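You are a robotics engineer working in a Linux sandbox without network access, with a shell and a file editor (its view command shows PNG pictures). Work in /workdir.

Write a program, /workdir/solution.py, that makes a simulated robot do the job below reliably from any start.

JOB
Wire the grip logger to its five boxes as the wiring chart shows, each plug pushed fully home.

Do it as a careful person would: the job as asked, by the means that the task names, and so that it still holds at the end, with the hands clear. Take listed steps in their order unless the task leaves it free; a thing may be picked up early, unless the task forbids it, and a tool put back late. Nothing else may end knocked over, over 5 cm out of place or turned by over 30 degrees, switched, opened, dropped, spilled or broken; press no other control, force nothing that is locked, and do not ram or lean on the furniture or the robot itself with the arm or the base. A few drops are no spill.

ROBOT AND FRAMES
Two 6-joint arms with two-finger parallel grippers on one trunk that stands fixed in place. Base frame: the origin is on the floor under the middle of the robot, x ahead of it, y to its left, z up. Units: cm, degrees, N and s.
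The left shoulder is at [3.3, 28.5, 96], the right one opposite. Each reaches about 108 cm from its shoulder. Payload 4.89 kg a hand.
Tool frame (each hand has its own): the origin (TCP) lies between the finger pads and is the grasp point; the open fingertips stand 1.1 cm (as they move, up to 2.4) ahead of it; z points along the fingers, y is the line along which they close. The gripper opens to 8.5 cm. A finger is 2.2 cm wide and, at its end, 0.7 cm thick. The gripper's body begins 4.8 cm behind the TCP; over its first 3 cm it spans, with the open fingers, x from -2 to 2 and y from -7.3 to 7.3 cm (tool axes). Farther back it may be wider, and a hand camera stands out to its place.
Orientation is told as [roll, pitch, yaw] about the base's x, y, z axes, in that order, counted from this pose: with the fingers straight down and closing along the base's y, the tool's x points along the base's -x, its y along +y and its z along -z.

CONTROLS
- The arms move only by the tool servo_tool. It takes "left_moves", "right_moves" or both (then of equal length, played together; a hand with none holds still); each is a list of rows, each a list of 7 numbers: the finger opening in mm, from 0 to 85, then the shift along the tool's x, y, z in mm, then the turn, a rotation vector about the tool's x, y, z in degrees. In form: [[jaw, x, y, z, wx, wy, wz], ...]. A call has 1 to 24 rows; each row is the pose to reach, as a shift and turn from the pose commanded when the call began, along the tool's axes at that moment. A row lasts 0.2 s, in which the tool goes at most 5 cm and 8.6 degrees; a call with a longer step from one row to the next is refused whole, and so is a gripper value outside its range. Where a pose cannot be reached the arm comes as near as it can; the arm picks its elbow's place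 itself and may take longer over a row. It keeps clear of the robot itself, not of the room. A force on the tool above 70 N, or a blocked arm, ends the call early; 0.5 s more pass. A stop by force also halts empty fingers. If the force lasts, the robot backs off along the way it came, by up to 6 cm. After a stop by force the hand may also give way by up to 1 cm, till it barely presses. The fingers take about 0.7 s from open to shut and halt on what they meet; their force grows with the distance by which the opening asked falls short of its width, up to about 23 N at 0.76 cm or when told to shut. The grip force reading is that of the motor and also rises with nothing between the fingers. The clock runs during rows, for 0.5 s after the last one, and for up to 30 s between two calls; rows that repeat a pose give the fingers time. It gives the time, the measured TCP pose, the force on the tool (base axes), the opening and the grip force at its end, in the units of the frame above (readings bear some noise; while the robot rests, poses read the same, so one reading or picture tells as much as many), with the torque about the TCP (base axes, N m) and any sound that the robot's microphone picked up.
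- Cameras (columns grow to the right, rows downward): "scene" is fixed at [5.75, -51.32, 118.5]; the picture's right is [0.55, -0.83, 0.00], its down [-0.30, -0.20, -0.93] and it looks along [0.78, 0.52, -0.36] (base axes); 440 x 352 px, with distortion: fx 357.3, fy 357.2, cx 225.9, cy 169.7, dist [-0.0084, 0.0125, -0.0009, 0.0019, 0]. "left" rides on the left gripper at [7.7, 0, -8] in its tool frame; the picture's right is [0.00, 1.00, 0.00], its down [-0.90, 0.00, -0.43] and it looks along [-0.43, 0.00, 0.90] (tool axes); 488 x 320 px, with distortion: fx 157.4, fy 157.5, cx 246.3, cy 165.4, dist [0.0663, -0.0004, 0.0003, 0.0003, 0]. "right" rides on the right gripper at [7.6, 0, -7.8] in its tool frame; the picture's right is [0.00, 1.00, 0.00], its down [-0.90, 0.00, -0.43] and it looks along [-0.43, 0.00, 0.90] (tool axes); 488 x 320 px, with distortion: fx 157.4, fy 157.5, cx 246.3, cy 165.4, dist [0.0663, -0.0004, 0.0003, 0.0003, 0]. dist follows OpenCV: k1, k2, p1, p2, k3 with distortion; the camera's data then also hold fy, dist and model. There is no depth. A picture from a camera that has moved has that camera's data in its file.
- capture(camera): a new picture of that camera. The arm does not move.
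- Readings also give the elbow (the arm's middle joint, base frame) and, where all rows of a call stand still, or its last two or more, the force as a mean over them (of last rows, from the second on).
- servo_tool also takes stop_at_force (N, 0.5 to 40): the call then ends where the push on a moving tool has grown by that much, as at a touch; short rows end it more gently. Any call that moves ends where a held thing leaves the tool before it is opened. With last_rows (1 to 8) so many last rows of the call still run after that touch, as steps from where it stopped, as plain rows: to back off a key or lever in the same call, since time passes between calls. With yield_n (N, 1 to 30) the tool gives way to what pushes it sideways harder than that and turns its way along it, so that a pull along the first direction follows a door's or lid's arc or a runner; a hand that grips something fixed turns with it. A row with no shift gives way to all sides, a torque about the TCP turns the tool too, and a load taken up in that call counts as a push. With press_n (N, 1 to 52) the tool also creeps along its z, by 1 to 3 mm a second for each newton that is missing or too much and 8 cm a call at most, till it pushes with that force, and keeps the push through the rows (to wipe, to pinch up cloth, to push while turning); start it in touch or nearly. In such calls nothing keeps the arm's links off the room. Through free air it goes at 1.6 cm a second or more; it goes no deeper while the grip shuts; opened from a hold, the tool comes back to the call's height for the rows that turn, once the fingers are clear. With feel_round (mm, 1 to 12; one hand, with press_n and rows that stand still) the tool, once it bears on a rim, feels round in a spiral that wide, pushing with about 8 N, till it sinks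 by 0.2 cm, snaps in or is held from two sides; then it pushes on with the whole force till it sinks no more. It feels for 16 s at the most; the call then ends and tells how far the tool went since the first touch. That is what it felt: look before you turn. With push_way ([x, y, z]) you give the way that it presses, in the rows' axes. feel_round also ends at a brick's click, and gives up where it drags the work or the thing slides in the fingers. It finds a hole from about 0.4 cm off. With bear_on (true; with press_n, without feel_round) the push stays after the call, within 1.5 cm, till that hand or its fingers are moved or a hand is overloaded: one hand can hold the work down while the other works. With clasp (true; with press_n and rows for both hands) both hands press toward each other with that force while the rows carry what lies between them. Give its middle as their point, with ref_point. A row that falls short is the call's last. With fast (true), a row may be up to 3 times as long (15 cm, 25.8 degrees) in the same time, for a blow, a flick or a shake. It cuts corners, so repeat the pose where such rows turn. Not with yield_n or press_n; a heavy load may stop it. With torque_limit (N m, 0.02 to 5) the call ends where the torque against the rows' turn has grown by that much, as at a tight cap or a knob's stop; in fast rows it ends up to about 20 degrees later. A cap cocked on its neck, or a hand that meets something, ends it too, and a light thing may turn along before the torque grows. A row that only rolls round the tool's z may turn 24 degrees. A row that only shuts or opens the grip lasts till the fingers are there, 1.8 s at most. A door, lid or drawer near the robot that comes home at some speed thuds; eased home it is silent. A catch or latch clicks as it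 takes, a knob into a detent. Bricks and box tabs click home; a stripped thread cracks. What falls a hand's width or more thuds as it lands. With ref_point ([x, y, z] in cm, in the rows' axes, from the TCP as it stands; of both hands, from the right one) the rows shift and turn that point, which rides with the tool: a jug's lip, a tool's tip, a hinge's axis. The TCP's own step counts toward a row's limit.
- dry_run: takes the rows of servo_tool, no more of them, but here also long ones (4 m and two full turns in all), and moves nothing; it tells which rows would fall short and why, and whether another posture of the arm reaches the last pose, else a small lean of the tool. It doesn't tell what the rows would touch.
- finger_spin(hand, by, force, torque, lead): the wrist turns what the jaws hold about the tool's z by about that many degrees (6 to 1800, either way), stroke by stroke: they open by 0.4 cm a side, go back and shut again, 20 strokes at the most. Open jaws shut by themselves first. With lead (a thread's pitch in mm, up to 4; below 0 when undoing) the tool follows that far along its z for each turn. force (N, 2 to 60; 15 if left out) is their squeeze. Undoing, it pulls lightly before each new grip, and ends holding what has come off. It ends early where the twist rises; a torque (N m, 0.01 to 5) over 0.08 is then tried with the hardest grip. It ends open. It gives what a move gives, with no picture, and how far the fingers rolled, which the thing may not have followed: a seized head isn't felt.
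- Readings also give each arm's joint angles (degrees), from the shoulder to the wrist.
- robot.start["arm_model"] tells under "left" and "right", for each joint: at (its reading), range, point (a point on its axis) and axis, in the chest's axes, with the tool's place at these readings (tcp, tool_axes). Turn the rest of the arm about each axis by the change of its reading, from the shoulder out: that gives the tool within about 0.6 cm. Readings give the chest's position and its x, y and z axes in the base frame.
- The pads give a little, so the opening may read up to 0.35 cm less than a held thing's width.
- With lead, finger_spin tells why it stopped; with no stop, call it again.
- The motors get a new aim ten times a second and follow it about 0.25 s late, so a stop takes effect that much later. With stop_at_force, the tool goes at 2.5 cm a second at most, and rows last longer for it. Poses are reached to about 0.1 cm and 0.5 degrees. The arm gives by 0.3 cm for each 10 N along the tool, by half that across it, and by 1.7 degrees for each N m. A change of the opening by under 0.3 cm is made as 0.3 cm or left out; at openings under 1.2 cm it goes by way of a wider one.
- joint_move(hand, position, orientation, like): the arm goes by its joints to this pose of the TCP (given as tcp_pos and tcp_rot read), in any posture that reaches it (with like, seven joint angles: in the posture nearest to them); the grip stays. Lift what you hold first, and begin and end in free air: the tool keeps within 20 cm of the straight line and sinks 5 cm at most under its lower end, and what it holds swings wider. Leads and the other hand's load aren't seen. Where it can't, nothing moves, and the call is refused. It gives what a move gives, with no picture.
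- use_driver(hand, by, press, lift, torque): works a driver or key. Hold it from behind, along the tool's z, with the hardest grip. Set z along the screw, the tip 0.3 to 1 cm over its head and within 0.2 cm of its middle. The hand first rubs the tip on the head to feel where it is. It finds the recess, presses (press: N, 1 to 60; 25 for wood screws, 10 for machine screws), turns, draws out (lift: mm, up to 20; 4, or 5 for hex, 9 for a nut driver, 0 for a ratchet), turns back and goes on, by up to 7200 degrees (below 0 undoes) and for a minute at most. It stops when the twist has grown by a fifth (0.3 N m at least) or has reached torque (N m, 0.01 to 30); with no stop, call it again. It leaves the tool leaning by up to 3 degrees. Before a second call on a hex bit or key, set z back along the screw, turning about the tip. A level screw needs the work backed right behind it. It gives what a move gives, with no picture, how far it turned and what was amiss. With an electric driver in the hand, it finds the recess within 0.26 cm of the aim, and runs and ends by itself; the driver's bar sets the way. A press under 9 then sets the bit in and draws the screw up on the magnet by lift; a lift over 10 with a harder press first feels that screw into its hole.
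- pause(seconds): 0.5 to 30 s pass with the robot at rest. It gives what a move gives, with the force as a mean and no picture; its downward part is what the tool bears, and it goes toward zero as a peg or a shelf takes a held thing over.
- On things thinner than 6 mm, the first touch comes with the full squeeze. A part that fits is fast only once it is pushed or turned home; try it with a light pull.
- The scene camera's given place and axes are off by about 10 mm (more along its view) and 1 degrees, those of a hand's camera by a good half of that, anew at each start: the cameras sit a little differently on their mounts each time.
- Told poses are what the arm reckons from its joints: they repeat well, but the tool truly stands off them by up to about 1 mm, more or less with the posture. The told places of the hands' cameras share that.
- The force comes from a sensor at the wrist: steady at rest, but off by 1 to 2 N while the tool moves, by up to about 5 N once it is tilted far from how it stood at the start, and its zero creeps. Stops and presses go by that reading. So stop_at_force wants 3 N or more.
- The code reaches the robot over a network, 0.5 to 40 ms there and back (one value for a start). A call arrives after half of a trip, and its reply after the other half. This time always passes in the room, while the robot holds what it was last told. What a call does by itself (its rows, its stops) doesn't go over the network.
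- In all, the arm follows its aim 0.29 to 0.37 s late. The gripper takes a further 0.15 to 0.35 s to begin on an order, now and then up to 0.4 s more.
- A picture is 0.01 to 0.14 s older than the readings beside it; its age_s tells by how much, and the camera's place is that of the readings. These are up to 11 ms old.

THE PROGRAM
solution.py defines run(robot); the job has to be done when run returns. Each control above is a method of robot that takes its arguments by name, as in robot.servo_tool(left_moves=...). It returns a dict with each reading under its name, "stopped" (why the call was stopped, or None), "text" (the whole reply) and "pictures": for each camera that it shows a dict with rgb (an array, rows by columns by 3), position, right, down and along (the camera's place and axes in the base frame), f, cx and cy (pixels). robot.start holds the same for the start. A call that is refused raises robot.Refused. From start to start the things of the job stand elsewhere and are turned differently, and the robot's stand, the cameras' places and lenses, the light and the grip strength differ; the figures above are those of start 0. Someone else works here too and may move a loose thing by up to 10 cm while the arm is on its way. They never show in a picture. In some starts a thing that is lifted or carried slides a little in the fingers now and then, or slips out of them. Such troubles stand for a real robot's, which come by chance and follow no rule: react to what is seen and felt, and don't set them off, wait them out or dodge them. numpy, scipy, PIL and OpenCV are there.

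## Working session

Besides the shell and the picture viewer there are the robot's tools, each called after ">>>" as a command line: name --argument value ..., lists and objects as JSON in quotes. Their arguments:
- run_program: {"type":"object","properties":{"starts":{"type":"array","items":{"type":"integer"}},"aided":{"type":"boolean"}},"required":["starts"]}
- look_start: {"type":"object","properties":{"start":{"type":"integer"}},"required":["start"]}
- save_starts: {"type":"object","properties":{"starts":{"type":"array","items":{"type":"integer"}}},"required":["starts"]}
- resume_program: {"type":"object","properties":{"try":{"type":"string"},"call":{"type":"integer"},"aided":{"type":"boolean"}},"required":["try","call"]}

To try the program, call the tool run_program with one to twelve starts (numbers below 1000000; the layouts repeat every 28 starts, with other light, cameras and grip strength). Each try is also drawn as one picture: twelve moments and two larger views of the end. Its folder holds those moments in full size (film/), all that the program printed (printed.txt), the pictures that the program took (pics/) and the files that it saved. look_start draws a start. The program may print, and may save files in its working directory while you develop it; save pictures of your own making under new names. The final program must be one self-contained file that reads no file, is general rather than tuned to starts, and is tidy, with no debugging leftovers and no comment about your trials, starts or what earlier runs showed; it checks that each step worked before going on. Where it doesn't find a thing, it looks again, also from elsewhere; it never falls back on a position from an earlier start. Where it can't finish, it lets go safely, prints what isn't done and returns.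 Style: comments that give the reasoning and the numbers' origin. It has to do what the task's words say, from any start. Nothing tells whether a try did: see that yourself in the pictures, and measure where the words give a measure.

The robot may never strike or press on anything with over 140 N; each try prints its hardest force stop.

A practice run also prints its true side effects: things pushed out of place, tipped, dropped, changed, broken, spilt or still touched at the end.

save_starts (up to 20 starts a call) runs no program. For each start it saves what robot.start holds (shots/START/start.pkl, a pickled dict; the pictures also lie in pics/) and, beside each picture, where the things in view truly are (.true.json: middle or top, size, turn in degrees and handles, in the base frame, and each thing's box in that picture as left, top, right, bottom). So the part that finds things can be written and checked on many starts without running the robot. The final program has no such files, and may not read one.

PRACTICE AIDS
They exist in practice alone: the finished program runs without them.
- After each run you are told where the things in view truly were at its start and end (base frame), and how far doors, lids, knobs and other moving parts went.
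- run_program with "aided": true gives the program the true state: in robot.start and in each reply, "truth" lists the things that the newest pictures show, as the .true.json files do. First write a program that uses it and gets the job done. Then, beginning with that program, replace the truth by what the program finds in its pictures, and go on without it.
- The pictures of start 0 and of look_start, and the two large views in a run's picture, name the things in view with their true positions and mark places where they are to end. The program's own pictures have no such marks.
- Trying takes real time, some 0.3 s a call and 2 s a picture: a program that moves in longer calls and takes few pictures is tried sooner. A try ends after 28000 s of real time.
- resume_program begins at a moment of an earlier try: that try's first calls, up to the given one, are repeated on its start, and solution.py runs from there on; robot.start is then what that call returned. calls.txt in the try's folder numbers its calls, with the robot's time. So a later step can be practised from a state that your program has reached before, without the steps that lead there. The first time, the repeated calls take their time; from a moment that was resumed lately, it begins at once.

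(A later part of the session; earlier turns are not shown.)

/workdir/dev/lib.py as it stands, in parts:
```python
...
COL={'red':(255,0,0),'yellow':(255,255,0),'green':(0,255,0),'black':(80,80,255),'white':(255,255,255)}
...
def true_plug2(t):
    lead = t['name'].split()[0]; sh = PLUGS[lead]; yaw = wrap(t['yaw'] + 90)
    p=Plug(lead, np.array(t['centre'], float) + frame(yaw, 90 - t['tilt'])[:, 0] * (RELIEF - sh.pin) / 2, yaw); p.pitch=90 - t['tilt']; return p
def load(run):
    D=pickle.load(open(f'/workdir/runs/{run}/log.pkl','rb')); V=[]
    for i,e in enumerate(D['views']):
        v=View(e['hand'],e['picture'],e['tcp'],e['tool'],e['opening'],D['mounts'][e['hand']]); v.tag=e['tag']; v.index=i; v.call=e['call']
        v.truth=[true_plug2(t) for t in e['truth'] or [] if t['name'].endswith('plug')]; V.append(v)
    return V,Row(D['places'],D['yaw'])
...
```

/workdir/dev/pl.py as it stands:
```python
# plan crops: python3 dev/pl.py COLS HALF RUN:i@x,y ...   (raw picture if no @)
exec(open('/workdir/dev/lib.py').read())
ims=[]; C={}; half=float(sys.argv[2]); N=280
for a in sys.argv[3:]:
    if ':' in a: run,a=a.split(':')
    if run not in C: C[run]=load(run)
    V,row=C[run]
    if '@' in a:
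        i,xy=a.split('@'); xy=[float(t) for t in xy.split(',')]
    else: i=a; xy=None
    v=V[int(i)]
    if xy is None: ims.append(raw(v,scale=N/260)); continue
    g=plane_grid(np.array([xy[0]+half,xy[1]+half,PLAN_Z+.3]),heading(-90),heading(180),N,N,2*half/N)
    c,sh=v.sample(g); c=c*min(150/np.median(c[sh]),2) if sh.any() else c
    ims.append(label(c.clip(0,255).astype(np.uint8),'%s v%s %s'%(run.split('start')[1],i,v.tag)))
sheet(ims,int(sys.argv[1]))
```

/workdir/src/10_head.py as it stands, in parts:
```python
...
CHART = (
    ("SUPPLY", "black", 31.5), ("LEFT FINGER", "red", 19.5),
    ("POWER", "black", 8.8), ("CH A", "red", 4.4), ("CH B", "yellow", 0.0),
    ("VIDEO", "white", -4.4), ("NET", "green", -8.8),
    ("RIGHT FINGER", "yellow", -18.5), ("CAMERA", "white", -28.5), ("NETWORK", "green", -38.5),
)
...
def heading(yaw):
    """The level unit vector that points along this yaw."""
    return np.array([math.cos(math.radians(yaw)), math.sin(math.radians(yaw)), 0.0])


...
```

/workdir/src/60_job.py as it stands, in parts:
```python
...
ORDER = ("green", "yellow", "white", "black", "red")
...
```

```bash
cd /workdir; python3 dev/story.py 011_
```

```text
== 011_start0
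47 c23 g(76,-24) -146 NETWORK: v15 R -146 a-0.6 D w1.52(0.9) b(0.9) P0.01/24 -5N P0.01/24 OK
84 c45 g(68,-16) 135 NET: v19 R 135 a-0.6 D w1.52(1.0) b(1.0) P0.07/22 -5N P0.07/23 OK
120 c67 y(72,-8) -169 RIGHT F: v23 R 11 a-0.4 B w1.52(-0.2 y-180 p0) lay(73,-14,40)
143 c80 y(72,-14) -139 RIGHT F: v27 R -141 a-0.4 D w1.48(0.7) b(0.6) P0.01/24 -7N P-0.01/23 OK
184 c105 y(69,3) 130 CH B: v31 L 128 a-0.4 D w1.52(0.6) b(0.5) P-0.12/24 -7N P-0.12/23 OK
223 c129 w(78,-34) 177 VIDEO: v35 R -5 a1.5 B {13^ 11^ 4^ 15^ 11} w1.72(1.8 y179 p0) lay(77,-24,-40)
246 c142 w(78,-26) 131 VIDEO: v39 R 128 a-0.6 D {2^ 1^ 2 5^ 28} w1.76(0.9) b(0.9) P0.61/22 0N FEEL v42 P0.3/23 1N BLOCKED v43 lay(73,-18,128)
306 c169 w(74,-28) -177 CAMERA: v46 R -172 a-0.6 D {2^ 3^ 4^ 5^ 14} w1.72(1.0) b(0.9) P0.01/22 -3N P0.0/24 OK
347 c192 w(69,-14) 126 VIDEO: v50 R 126 a-0.6 D {1^ 3^ 4^ 3 6} w1.68(1.0) b(0.9) P0.03/23 -6N P0.02/23 OK
382 c213 b(69,24) 173 SUPPLY: v54 L 169 a-0.6 D w1.32(0.8) b(0.7) P-0.22/23 -2N FEEL v57 P-0.31/25 -3N P-0.31/24 OK
442 c243 b(67,13) 175 POWER: v59 L -185 a-0.6 D w1.28(0.8) b(0.7) P-0.14/24 -7N P-0.15/23 OK
480 c266 r(78,25) 173 CH A: v63 L -7 a0.5 B {7^ 1 2 10^ 7 3} w1.64(0.5 y179 p0)
499 c276 r(78,25) 171 CH A: v66 L -9 a-0.4 B {1^ 8^ 2 7^ 30 3} w1.52(-1.0 y-180 p-1) lay(76,13,40) STOP: the force on the tool
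525 c289 r(76,12) -117 CH A: v70 L -115 a0.5 {26^ 14^ 21^ 42^ 32 15} w1.52(-0.3) lay(69,11,-115)
550 c302 r(70,12) -128 CH A: v74 L -128 a-0.4 D {1^ 1 2 26^ 19 3} w1.52(0.7) b(0.6) P-0.06/24 -6N P-0.05/25 OK
588 c326 r(77,36) 106 LEFT F: v78 L 106 a-0.4 D w1.48(0.5) b(0.6) P-0.16/24 -7N P-0.16/22 OK
  gaps SUY:-0.42/-0.51/None LER:0.59/0.18/-0.02 POR:0.41/0.27/-0.03 CHA:0.58/0.11/-0.01 CHB:0.62/0.16/-0.02 VIO:0.64/0.16/0.03 NET:0.62/0.15/0.03 RIR:0.58/0.15/-0.03 CAA:0.62/0.13/0.01 NEK:0.55/0.19/0.08
634 c358 b(86,29) 0 AGAIN SUPPLY: w0.0
647 c365 b(86,7) 0 AGAIN POWER: w1.32(1.1) P0.21/22 -3N P0.2/22
665 c378 b(65,7) 128 SUPPLY: v89 L 135 a-0.6 D w1.32(0.8) b(0.8) P-0.06/24 -6N P-0.1/24 OK
  gaps SUY:0.41/0.21/-0.04 LER:0.59/0.20/-0.02 POR:0.40/0.26/-0.03 CHA:0.56/0.08/-0.01 CHB:0.61/0.17/-0.02 VIO:0.64/0.15/0.03 NET:0.62/0.16/0.03 RIR:0.59/0.16/-0.03 CAA:0.61/0.12/0.01 NEK:0.54/0.16/0.08
710 c408 b(86,7) 0 AGAIN POWER: w1.32(1.1) P0.18/24 -6N P0.18/24
== 011_start1
46 c23 g(74,-29) 146 NET: v15 R 146 a-0.6 D {10^ 22^ 23^ 12^ 18} w1.48(0.9 y0 p-3) b(0.8 y0 p-5) P0.38/22 -6N P0.37/22 OK
82 c44 g(67,-38) -180 NETWORK: v19 R -180 a-0.6 D w1.48(1.1) b(1.0) P0.12/24 -4N P0.12/24 OK
121 c67 y(69,-14) -180 RIGHT F: v23 R 2 a-0.4 B w1.48(-0.2 y-180 p0) lay(73,-20,40)
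143 c80 y(72,-20) -139 RIGHT F: v27 R -141 a-0.4 D w1.48(1.1) b(1.0) P0.26/23 -7N P0.25/26 OK
183 c105 y(68,-3) 135 CH B: v31 R 133 a-0.4 D w1.51(0.6) b(0.7) P0.06/22 -6N P0.03/26 OK
221 c129 w(75,-45) 178 VIDEO: v35 R -5 a-0.6 B w1.72(-0.3 y180 p2) lay(73,-39,-40)
246 c142 w(73,-39) 140 VIDEO: v39 R 139 a-0.6 D w1.72(0.8) b(0.9) P-0.03/26 -6N P-0.03/26 OK
286 c164 w(74,-43) -131 CAMERA: v43 R -133 a-0.6 D w1.72(1.3) b(1.1) P0.24/24 -7N P0.23/26 OK
321 c185 b(80,11) -176 SUPPLY: v47 L 5 a-0.6 B {2^ 2^ 3^ 5^ 15} w1.27(-0.6 y-180 p0) lay(79,14,-40)
347 c198 b(79,14) 146 SUPPLY: v51 L 146 a-0.6 D w1.33(0.7) b(0.8) P-0.01/25 -6N P-0.01/22 OK
382 c219 b(80,1) -133 POWER: v55 L 47 a-0.6 B w1.33(-0.7 y179 p0) lay(79,2,47)
402 c232 b(78,1) -137 POWER: v59 L -137 a-0.6 D w1.27(0.9) b(0.9) P0.07/23 -4N P0.07/23 OK
436 c253 r(70,19) -173 CH A: v63 L -175 a-0.4 D {1^ 2^ 3^ 5^ 12 5} w1.51(0.6) b(0.6) P-0.06/24 -6N P-0.08/24 OK
479 c279 r(68,26) 110 LEFT F: v67 L 110 a-0.4 D w1.48(0.5) b(0.5) P-0.13/26 -8N P-0.12/25 OK
  gaps SUY:0.35/0.01/0.05 LER:0.50/-0.12/-0.01 POR:0.40/0.10/0.08 CHA:0.65/0.12/0. CHB:0.63/0.16/-0.01 VIO:0.63/0.13/-0.06 NET:0.75/0.70/0.48 RIR:0.65/0.33/-0. CAA:0.68/0.16/-0.08 NEK:0.61/0.01/-0.09
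527 c311 g(87,-16) 0 AGAIN NET: w1.51(1.0) P0.19/22 -4N P0.18/22
545 c323 y(86,-25) 0 AGAIN RIGHT F: w1.51(0.9) P0.3/23 -8N P0.29/25
== 011_start2
47 c23 g(74,-30) 155 NETWORK: v15 R -25 a-0.6 B w1.52(-0.4 y180 p0) lay(73,-33,40)
72 c36 g(73,-33) -169 NETWORK: v19 R -169 a-0.6 D w1.52(1.0) b(0.9) P-0.08/24 -5N P-0.08/25 OK
109 c58 g(77,-20) 113 NET: v23 R 113 a-0.6 D w1.52(0.8) b(0.9) P-0.02/25 -8N P-0.01/24 OK
142 c79 y(71,-14) 173 RIGHT F: v27 R -7 a-0.4 B w1.52(-0.1 y180 p-1) lay(76,-20,40)
165 c92 y(75,-20) -140 RIGHT F: v31 R -140 a-0.4 D w1.52(0.7) b(0.6) P-0.02/24 -6N P-0.02/24 OK
204 c117 y(72,-3) 140 CH B: v35 R 141 a-0.4 D w1.52(0.7) b(0.7) P-0.01/22 -6N P-0.01/27 OK
244 c142 w(75,-39) -164 VIDEO: v39 R 18 a-0.6 B w1.73(-0.3 y179 p0) lay(79,-30,-40)
271 c155 w(76,-34) 173 VIDEO: v43 R 169 a-0.6 D w1.81(0.8)
293 c165 w(76,-34) 173 VIDEO: v46 R -7 a0.5 B {7 1^ 3^ 4^ 14} w1.81(0.8 y-179 p0)
310 c175 w(76,-34) 176 VIDEO: v50 R 169 a-0.6 D {8^ 8^ 3^ 4^ 14} w1.81(0.8)
338 c188 w(79,-50) -164 CAMERA: v53 R -162 a-0.6 D w1.67(0.8) b(0.8) P-0.15/22 -3N P-0.16/22 OK
375 c210 w(75,-34) 178 VIDEO: v57 R -2 a1.5 B {17^ 10^ 4^ 6^ 18} w1.73(2.0 y179 p0) lay(68,-33,-40)
399 c223 w(70,-34) 115 VIDEO: v61 R 115 a-0.6 D w1.67(0.7 y-180 p0) b(0.6 y-179 p0) P0.01/26 -7N P0.02/24 OK
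433 c243 b(78,15) -176 SUPPLY: v65 L 5 a-0.6 B w1.31(-0.5 y-180 p-1) lay(79,20,-40)
458 c256 b(78,20) 153 SUPPLY: v69 L 155 a-0.6 D w1.31(0.8) b(0.7) P-0.15/22 -7N P-0.16/24 OK
493 c277 b(76,4) -117 POWER: v73 L -117 a-0.6 D w1.27(1.0) b(0.9) P-0.01/23 -7N P-0.01/23 OK
524 c297 r(76,27) -151 CH A: v77 L -151 a-0.4 D w1.52(0.8) b(0.6) P-0.06/24 -7N P-0.05/25 OK
565 c322 r(69,24) 108 LEFT F: v81 L 108 a-0.4 D w1.52(0.7) b(0.6) P-0.11/26 -8N P-0.09/24 OK
  gaps SUY:0.40/0.18/-0.05 LER:0.60/0.16/-0.04 POR:0.40/0.18/-0.08 CHA:0.56/0.09/-0.06 CHB:0.64/0.21/-0.06 VIO:0.65/0.22/0.3 NET:0.60/0.11/0. RIR:0.47/0.26/-0.07 CAA:0.58/0.36/-0.03 NEK:0.59/0.07/-0.06
612 c354 y(86,-25) 0 AGAIN RIGHT F: w1.52(0.9) P0.2/25 -6N P0.19/26
629 c365 w(86,-35) 0 AGAIN CAMERA: w1.73(1.3) P0.35/26 -7N P0.36/26
== 011_start5
50 c23 g(85,-27) -147 NETWORK: v15 R 31 t24 a1.5 B w1.53(2.3 y180 p0) lay(73,-34,31) STOP: the held thing left t
69 c35 g(82,-28) -155 NETWORK: v19 R -155 t-8 a-0.6 D w1.48(0.6) b(0.6) P0.08/24 -8N P0.07/24 OK
105 c57 g(76,-23) 146 NET: v23 R 146 a-0.6 D w1.53(0.8) b(0.9) P-0.04/23 -3N P-0.04/25 OK
141 c80 y(76,-9) 165 RIGHT F: v27 R -15 a-0.4 B w1.48(-0.2 y180 p0) lay(76,-15,40)
165 c93 y(75,-16) -151 RIGHT F: v31 R -144 a-0.4 D w1.53(0.6 y1 p15) b(0.5 y0 p15) P2.69/25 -1N STOP: it sank and bears aga FEEL v34 P2.11/25 -7N P2.12/23 REGRIP P2.17/-1 REGRIP P2.17/-0 OK
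215 c125 y(77,1) 101 CH B: v36 L 101 a-0.4 D w1.48(0.5) b(0.6) P-0.12/22 -6N P-0.14/24 OK
254 c149 w(79,-41) -137 VIDEO: v40 R 45 a-0.6 B {1^ 2^ 2 11^ 20} w1.81(-0.3 y-179 p3)
273 c159 w(79,-41) -137 VIDEO: v43 R 45 a0.5 B {8^ 2^ 2 10^ 17} w1.76(0.8 y-180 p3) lay(78,-29,-40)
299 c172 w(78,-31) 139 VIDEO: v47 R 131 a-0.6 D {3^ 3^ 3^ 5^ 31} w1.72(0.8 y0 p8) b(0.8 y0 p8) P0.54/23 1N FEEL v50 P0.4/25 1N BLOCKED v51 lay(79,-29,131)
362 c201 w(78,-28) 139 VIDEO: v54 R 124 a-0.6 D w1.68(0.9 y0 p18) b(0.8 y0 p15) P0.64/24 -0N STOP: it sank and bears aga FEEL v57 P0.28/22 1N BLOCKED v58 lay(79,-29,124)
419 c230 w(78,-44) -175 CAMERA: v61 R -173 a-0.6 D w1.68(0.8) b(0.9) P-0.12/23 -8N P-0.13/24 OK
458 c252 w(76,-26) 104 VIDEO: v66 R -77 a-0.6 D {1^ 1 2^ 8^ 40} w1.68(0.8 y180 p0) b(0.7 y180 p0) P0.84/23 -0N FEEL v69 P0.68/23 -3N P0.58/24 REGRIP P0.5/-2 REGRIP P0.45/-2 OK
531 c288 b(75,18) -173 SUPPLY: v71 L 7 a-0.6 B w1.27(-0.6 y-179 p0) lay(73,21,-40)
555 c301 b(73,21) 164 SUPPLY: v75 L 164 a-0.6 D w1.27(0.8) b(0.9) P0.01/24 -6N P0.01/24 OK
590 c322 b(75,6) -115 POWER: v79 L -115 a-0.6 D w1.32(1.1) b(1.0) P0.06/24 -5N P0.05/22 OK
621 c342 r(80,24) -155 CH A: v83 L -155 a-0.4 D {2^ 12^ 3^ 23^ 36 4} w1.53(0.8) STOP: the force on the tool LOST
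644 c353 r(80,23) -151 CH A: v86 L -151 a-0.4 D {1^ 2^ 4^ 23^ 41 10} w1.53(0.9) STOP: the force on the tool lay(76,12,-151)
672 c367 r(75,11) -137 CH A: v90 L -137 a1.7 {12^ 12^ 4^ 8^ 9 18} w1.48(-1.4) lay(77,1,-137)
698 c380 r(76,28) 146 LEFT F: v94 L 149 a-0.4 D w1.53(0.7) b(0.6) P-0.06/24 -6N P-0.06/24 OK
735 c405 r(78,3) -137 CH A: v98 L -139 a-0.4 D {6^ 4^ 4^ 7^ 15 8} w2.11(0.8 y5 p-5)
755 c415 r(78,2) -144 CH A: v101 L -148 a0.5 {13^ 3^ 5^ 6^ 22 9} w1.6(1.1 y107 p-3)
780 c425 r(77,2) -151 CH A: v104 L -151 a1.7 {17^ 14^ 4^ 11^ 26 10} w1.53(-0.3 y100 p-4) lay(77,-1,-151)
809 c438 r(78,0) -142 CH A: NOGRASP
842 c451 r(78,0) -141 CH A: NOGRASP
876 c464 r(78,0) -141 CH A: v120 L -144 a1.7 {6^ 5^ 3^ 18^ 27 17} w1.53(-0.3 y96 p-5) lay(68,5,-140)
920 c483 r(69,6) -155 CH A: v124 L -155 a-0.4 D w1.53(2.4 y-147 p0) b(1.0 y-54 p0) P-0.09/26 -8N P-0.08/23 OK
  gaps SUY:-0.45/-0.53/None LER:0.58/0.17/0.01 POR:0.33/0.19/-0.05 CHA:0.65/0.27/-0.82 CHB:0.60/0.22/-0.05 VIO:-0.07/-0.37/None NET:0.43/0.38/0.02 RIR:0.06/2.46/None CAA:0.67/0.23/-0.06 NEK:0.57/0.08/-0.1
972 c516 b(87,30) 0 AGAIN SUPPLY: w0.0
984 c523 r(86,2) 0 AGAIN CH A: w1.53(1.6 y71 p-1) P0.29/23 -4N P0.29/23
999 c534 w(86,-6) 0 AGAIN VIDEO: w0.0(0.7)
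1012 c541 g(86,-11) 0 AGAIN NET: w1.53(1.1) P0.33/23 -8N P0.32/24
1027 c552 y(86,-21) 0 AGAIN RIGHT F: w0.0
1038 c561 y(82,-21) -52 RIGHT F: v138 R -50 t12 a-0.4 D {10^ 11 8^ 32^ 38 45} w1.53(1.0) b(1.0) P0.13/22 1N STOP: it sank and bears aga FEEL v141 P0.09/22 0N BLOCKED v142 lay(69,-20,-90)
1091 c594 y(69,-21) -95 RIGHT F: v145 R -95 a-0.4 D w1.48(0.8) b(0.8) P0.04/22 -6N P0.04/24 OK
1125 c618 w(83,-18) -146 VIDEO: NOGRASP
1128 c620 w(83,-18) -144 VIDEO: NOGRASP
1132 c622 w(83,-18) -144 VIDEO: NOGRASP
1135 c624 w(83,-18) -144 VIDEO: NOGRASP
1139 c626 w(83,-18) -144 VIDEO: NOGRASP
1142 c628 w(83,-18) -144 VIDEO: NOGRASP
1145 c630 w(83,-18) -144 VIDEO: NOGRASP
1149 c632 w(83,-18) -146 VIDEO: NOGRASP
1153 c634 w(83,-18) -144 VIDEO: NOGRASP
1156 c636 w(83,-18) -144 VIDEO: NOGRASP
1158 c638 w(83,-18) -144 VIDEO: NOGRASP
1162 c640 w(83,-18) -144 VIDEO: NOGRASP
1165 c642 w(83,-18) -144 VIDEO: NOGRASP
1168 c644 w(83,-18) -144 VIDEO: NOGRASP
1174 c646 b(68,3) 144 SUPPLY: v163 L 152 a-0.6 D w1.27(0.8 y1 p11) b(0.7 y0 p11) P0.44/24 -5N P0.46/22 REGRIP P-0.67/9 REGRIP P-0.14/22 OK
  gaps SUY:0.37/0.19/0.02 LER:0.58/0.16/0.01 POR:0.29/0.21/-0.05 CHA:0.60/0.10/-0.3 CHB:0.57/0.15/-0.05 NET:0.59/0.13/0.02 RIR:0.57/0.12/-0.06 CAA:0.66/0.21/-0.06 NEK:0.57/0.06/-0.1
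1230 c683 b(86,7) 0 AGAIN POWER: w1.32(0.8) P-0.09/23 -5N P-0.1/23
1251 c696 w(83,-18) -144 VIDEO: NOGRASP
1254 c698 w(83,-18) -144 VIDEO: NOGRASP
1256 c700 w(83,-18) -144 VIDEO: NOGRASP
1260 c702 w(83,-18) -144 VIDEO: NOGRASP
1263 c704 w(83,-18) -144 VIDEO: NOGRASP
1266 c706 w(83,-18) -144 VIDEO: NOGRASP
1268 c708 w(83,-18) -144 VIDEO: NOGRASP
1272 c710 w(83,-18) -144 VIDEO: NOGRASP
1275 c712 w(83,-18) -144 VIDEO: NOGRASP
1279 c714 w(83,-18) -144 VIDEO: NOGRASP
1282 c716 w(83,-18) -144 VIDEO: NOGRASP
1285 c718 w(83,-18) -144 VIDEO: NOGRASP
1288 c720 w(83,-18) -144 VIDEO: NOGRASP
1291 c722 w(83,-18) -144 VIDEO: NOGRASP
  gaps SUY:0.34/0.24/0.02 LER:0.57/0.20/0.01 POR:0.30/0.16/-0.05 CHA:0.60/0.09/-0.29 CHB:0.61/0.14/-0.05 NET:0.61/0.18/0.02 RIR:0.58/0.16/-0.06 CAA:0.67/0.18/-0.06 NEK:0.58/0.24/-0.1
1306 c730 b(86,7) 0 AGAIN POWER: w1.32(0.8) P-0.06/23 -6N P-0.07/23
```

```bash
cd /workdir; cat > dev/lay.py <<'E'
exec(open('/workdir/dev/lib.py').read())
import matplotlib
E
cat > dev/lay.py <<'E'
exec(open('/workdir/dev/lib.py').read())
im=np.full((420,1400,3),110,np.uint8)
def px(x,y): return (int((50-y)*12),int((90-x)*12))
for n,l,o in CHART: cv2.circle(im,px(86.5,o),8,COL[l][::-1] if l!='black' else (0,0,0),-1)
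for s in range(28):
    T={}
    for c in ('scene','left','right'):
        for t in json.load(open(f'/workdir/shots/{s}/pics/000_{c}.true.json'))['things']:
            T[(t['name'],tuple(t['centre']))]=t
    lg=[t for t in T.values() if 'logger' in t['name'] and 'plug' not in t['name']]
    y0=(-2,-12,-7,3)[s%4]
    if lg: y0=lg[0]['centre'][1]
    P=[true_plug2(t) for t in T.values() if t['name'].endswith('plug')]
    print(s,'%.0f'%y0,' '.join('%s(%.0f,%.0f,%.0f)'%(p.lead[0],p.centre[0],p.centre[1]-y0,p.yaw) for l in ORDER for p in sorted([p for p in P if p.lead==l],key=lambda p:-p.centre[1])))
    for p in P:
        a=p.centre-heading(p.yaw)*1; b=p.centre+heading(p.yaw)*1.3
        cv2.arrowedLine(im,px(a[0],a[1]-y0),px(b[0],b[1]-y0),COL[p.lead][::-1] if p.lead!='black' else (0,0,0),2,cv2.LINE_AA,tipLength=.3)
cv2.imwrite('/workdir/view/a.png',im)
E
python3 dev/lay.py
```

```text
0 -2 g(70,-13,-146) g(76,-22,-146) y(70,5,-169) y(72,-6,-169) w(79,-32,174) w(81,-45,-173) b(69,26,173) b(67,15,173) r(79,38,174) r(78,27,174)
1 -12 g(74,-18,147) g(67,-26,144) y(69,9,-179) y(69,-2,-179) w(75,-33,176) w(75,-44,176) b(80,23,-176) b(80,12,-176) r(69,42,-176) r(70,31,-176)
2 -7 g(79,-13,156) g(74,-23,156) y(72,4,174) y(71,-7,174) w(75,-32,-163) w(79,-43,-163) b(77,21,-176) b(78,10,-176) r(71,44,-152) r(76,34,-152)
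3 3 g(77,-13,151) g(71,-23,151) y(80,4,-167) y(82,-7,-167) w(66,-29,-159) w(70,-40,-159) b(72,13,176) b(71,2,174) r(75,41,178) r(75,30,178)
4 -2 g(71,-16,-178) g(72,-27,-178) y(79,1,171) y(76,-11,178) w(73,-41,156) w(69,-52,156) b(69,8,173) b(68,-3,173) r(78,33,144) r(71,24,144)
5 -12 g(79,-5,-150) g(84,-15,-149) y(79,14,167) y(76,3,167) w(79,-29,-136) w(80,-37,-162) b(75,30,-172) b(76,18,-172) r(75,47,-156) r(80,36,-156)
6 -7 g(78,-10,-169) g(80,-21,-169) y(68,18,-179) y(68,7,178) w(82,-26,171) w(80,-37,171) b(70,23,168) b(68,11,158) r(72,48,-159) r(76,37,-159)
7 3 g(69,-9,-141) g(76,-18,-141) y(68,15,-175) y(69,3,-179) w(68,-30,-147) w(74,-39,-148) b(68,22,-174) b(69,11,-175) r(74,40,170) r(72,29,170)
8 -2 g(69,-15,-147) g(75,-25,-147) y(80,3,-176) y(81,-9,-177) w(70,-35,-176) w(70,-46,-176) b(69,29,-149) b(76,20,-151) r(79,47,-170) r(81,35,-170)
9 -12 g(71,1,-167) g(74,-10,-167) y(80,19,175) y(79,8,175) w(77,-15,-149) w(82,-25,-149) b(77,36,163) b(74,25,163) r(75,55,-63) r(77,42,-175)
10 -7 g(75,-9,150) g(69,-18,147) y(74,10,-156) y(76,-3,-150) w(69,-27,-145) w(75,-37,-150) b(67,15,-175) b(68,4,-175) r(69,47,177) r(68,36,177)
11 3 g(78,-20,177) g(77,-32,177) y(76,-4,-180) y(76,-16,-180) w(71,-36,176) w(70,-47,176) b(70,15,157) b(66,4,157) r(82,37,178) r(81,26,178)
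12 -2 g(75,-18,132) g(67,-30,143) y(72,-2,158) y(68,-12,158) w(77,-36,-160) w(81,-47,-160) b(74,16,166) b(71,5,166) r(73,34,-173) r(74,23,-173)
13 -12 g(71,-9,171) g(69,-20,171) y(79,15,-163) y(82,4,-163) w(72,-25,166) w(69,-36,166) b(72,20,174) b(71,9,174) r(78,51,170) r(76,40,170)
14 -7 g(70,-10,-174) g(71,-21,-174) y(70,7,-159) y(75,-4,-159) w(81,-28,-179) w(81,-39,-179) b(73,26,153) b(68,16,153) r(73,46,176) r(72,35,176)
15 3 g(67,-14,172) g(66,-25,172) y(78,2,160) y(74,-8,160) w(81,-36,-139) w(86,-46,-157) b(69,25,179) b(68,14,179) r(78,41,148) r(72,32,148)
16 -2 g(70,-4,162) g(67,-15,161) y(79,11,-178) y(79,-0,-178) w(66,-22,-142) w(73,-31,-142) b(66,30,-176) b(67,19,-176) r(76,50,-162) r(78,38,-165)
17 -12 g(68,-5,-158) g(72,-16,-158) y(70,12,-166) y(73,1,-166) w(77,-31,-152) w(82,-41,-153) b(76,31,-162) b(79,20,-162) r(76,56,-162) r(79,46,-162)
18 -7 g(69,-14,-157) g(73,-24,-157) y(80,4,157) y(76,-7,157) w(77,-37,-157) w(83,-48,-154) b(68,18,-161) b(72,7,-161) r(73,35,-175) r(73,24,-176)
19 3 g(80,-20,-164) g(83,-31,-164) y(75,-2,154) y(70,-12,154) w(66,-34,-176) w(67,-46,-176) b(68,15,-154) b(73,5,-154) r(80,32,-166) r(83,20,170)
20 -2 g(77,-5,-152) g(82,-15,-152) y(69,13,-174) y(70,2,-174) w(74,-24,-157) w(80,-36,-149) b(76,32,178) b(75,20,178) r(71,48,169) r(68,36,169)
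21 -12 g(77,-4,-149) g(83,-14,-149) y(69,15,172) y(68,4,172) w(74,-19,-163) w(77,-30,-163) b(65,23,-179) b(65,12,-179) r(69,48,-174) r(70,37,-174)
22 -7 g(73,-12,-179) g(73,-24,-180) y(76,7,-175) y(77,-5,-175) w(72,-30,159) w(67,-41,159) b(71,22,-151) b(77,12,-151) r(82,51,149) r(77,41,149)
23 3 g(68,-25,176) g(67,-36,176) y(80,-6,148) y(74,-15,148) w(67,-41,-165) w(70,-52,-165) b(70,1,177) b(70,-10,178) r(73,27,177) r(72,15,177)
24 -2 g(71,-6,169) g(69,-17,169) y(82,9,166) y(79,-2,166) w(73,-33,-179) w(74,-44,-179) b(72,20,131) b(68,6,152) r(80,52,-180) r(80,41,-180)
25 -12 g(72,2,-174) g(73,-9,-174) y(77,19,172) y(75,8,172) w(69,-17,-148) w(75,-26,-148) b(67,29,-174) b(68,17,-174) r(69,58,-162) r(72,48,-162)
26 -7 g(69,-20,-153) g(74,-30,-153) y(78,-1,-164) y(81,-12,-164) w(71,-37,174) w(70,-49,174) b(70,6,175) b(69,-6,175) r(76,30,-173) r(77,19,-173)
27 3 g(71,-7,-167) g(73,-18,-168) y(76,-1,-155) y(80,-11,-156) w(65,-39,-155) w(70,-49,-155) b(72,23,171) b(71,11,171) r(76,41,-151) r(82,31,-152)
```

View /workdir/view/a.png

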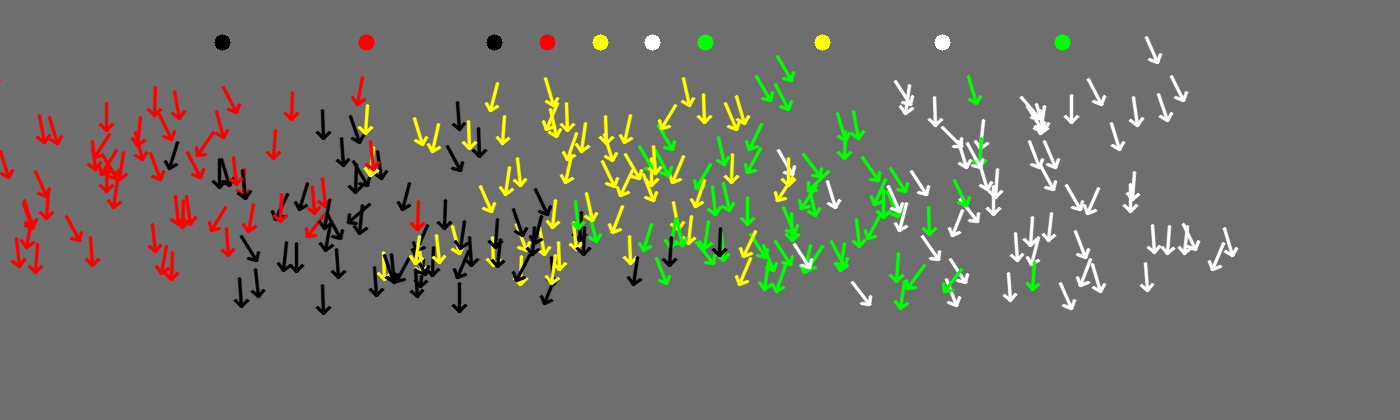

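```bash
cd /workdir; export OMP_NUM_THREADS=1 OPENBLAS_NUM_THREADS=1; python3 dev/pl.py 4 8 011_start5:83@80,24 86@80,23 66@76,-26 31@75,-16 47@78,-31 54@78,-28 011_start2:43@76,-34 011_start0:66@78,25; grep -h -i "hardest\|side" runs/011_*/printed.txt | head; ls runs/011_start5
```

```text
calls.txt
dev.txt
film
film.png
log.pkl
pics
printed.txt
solution.py
```

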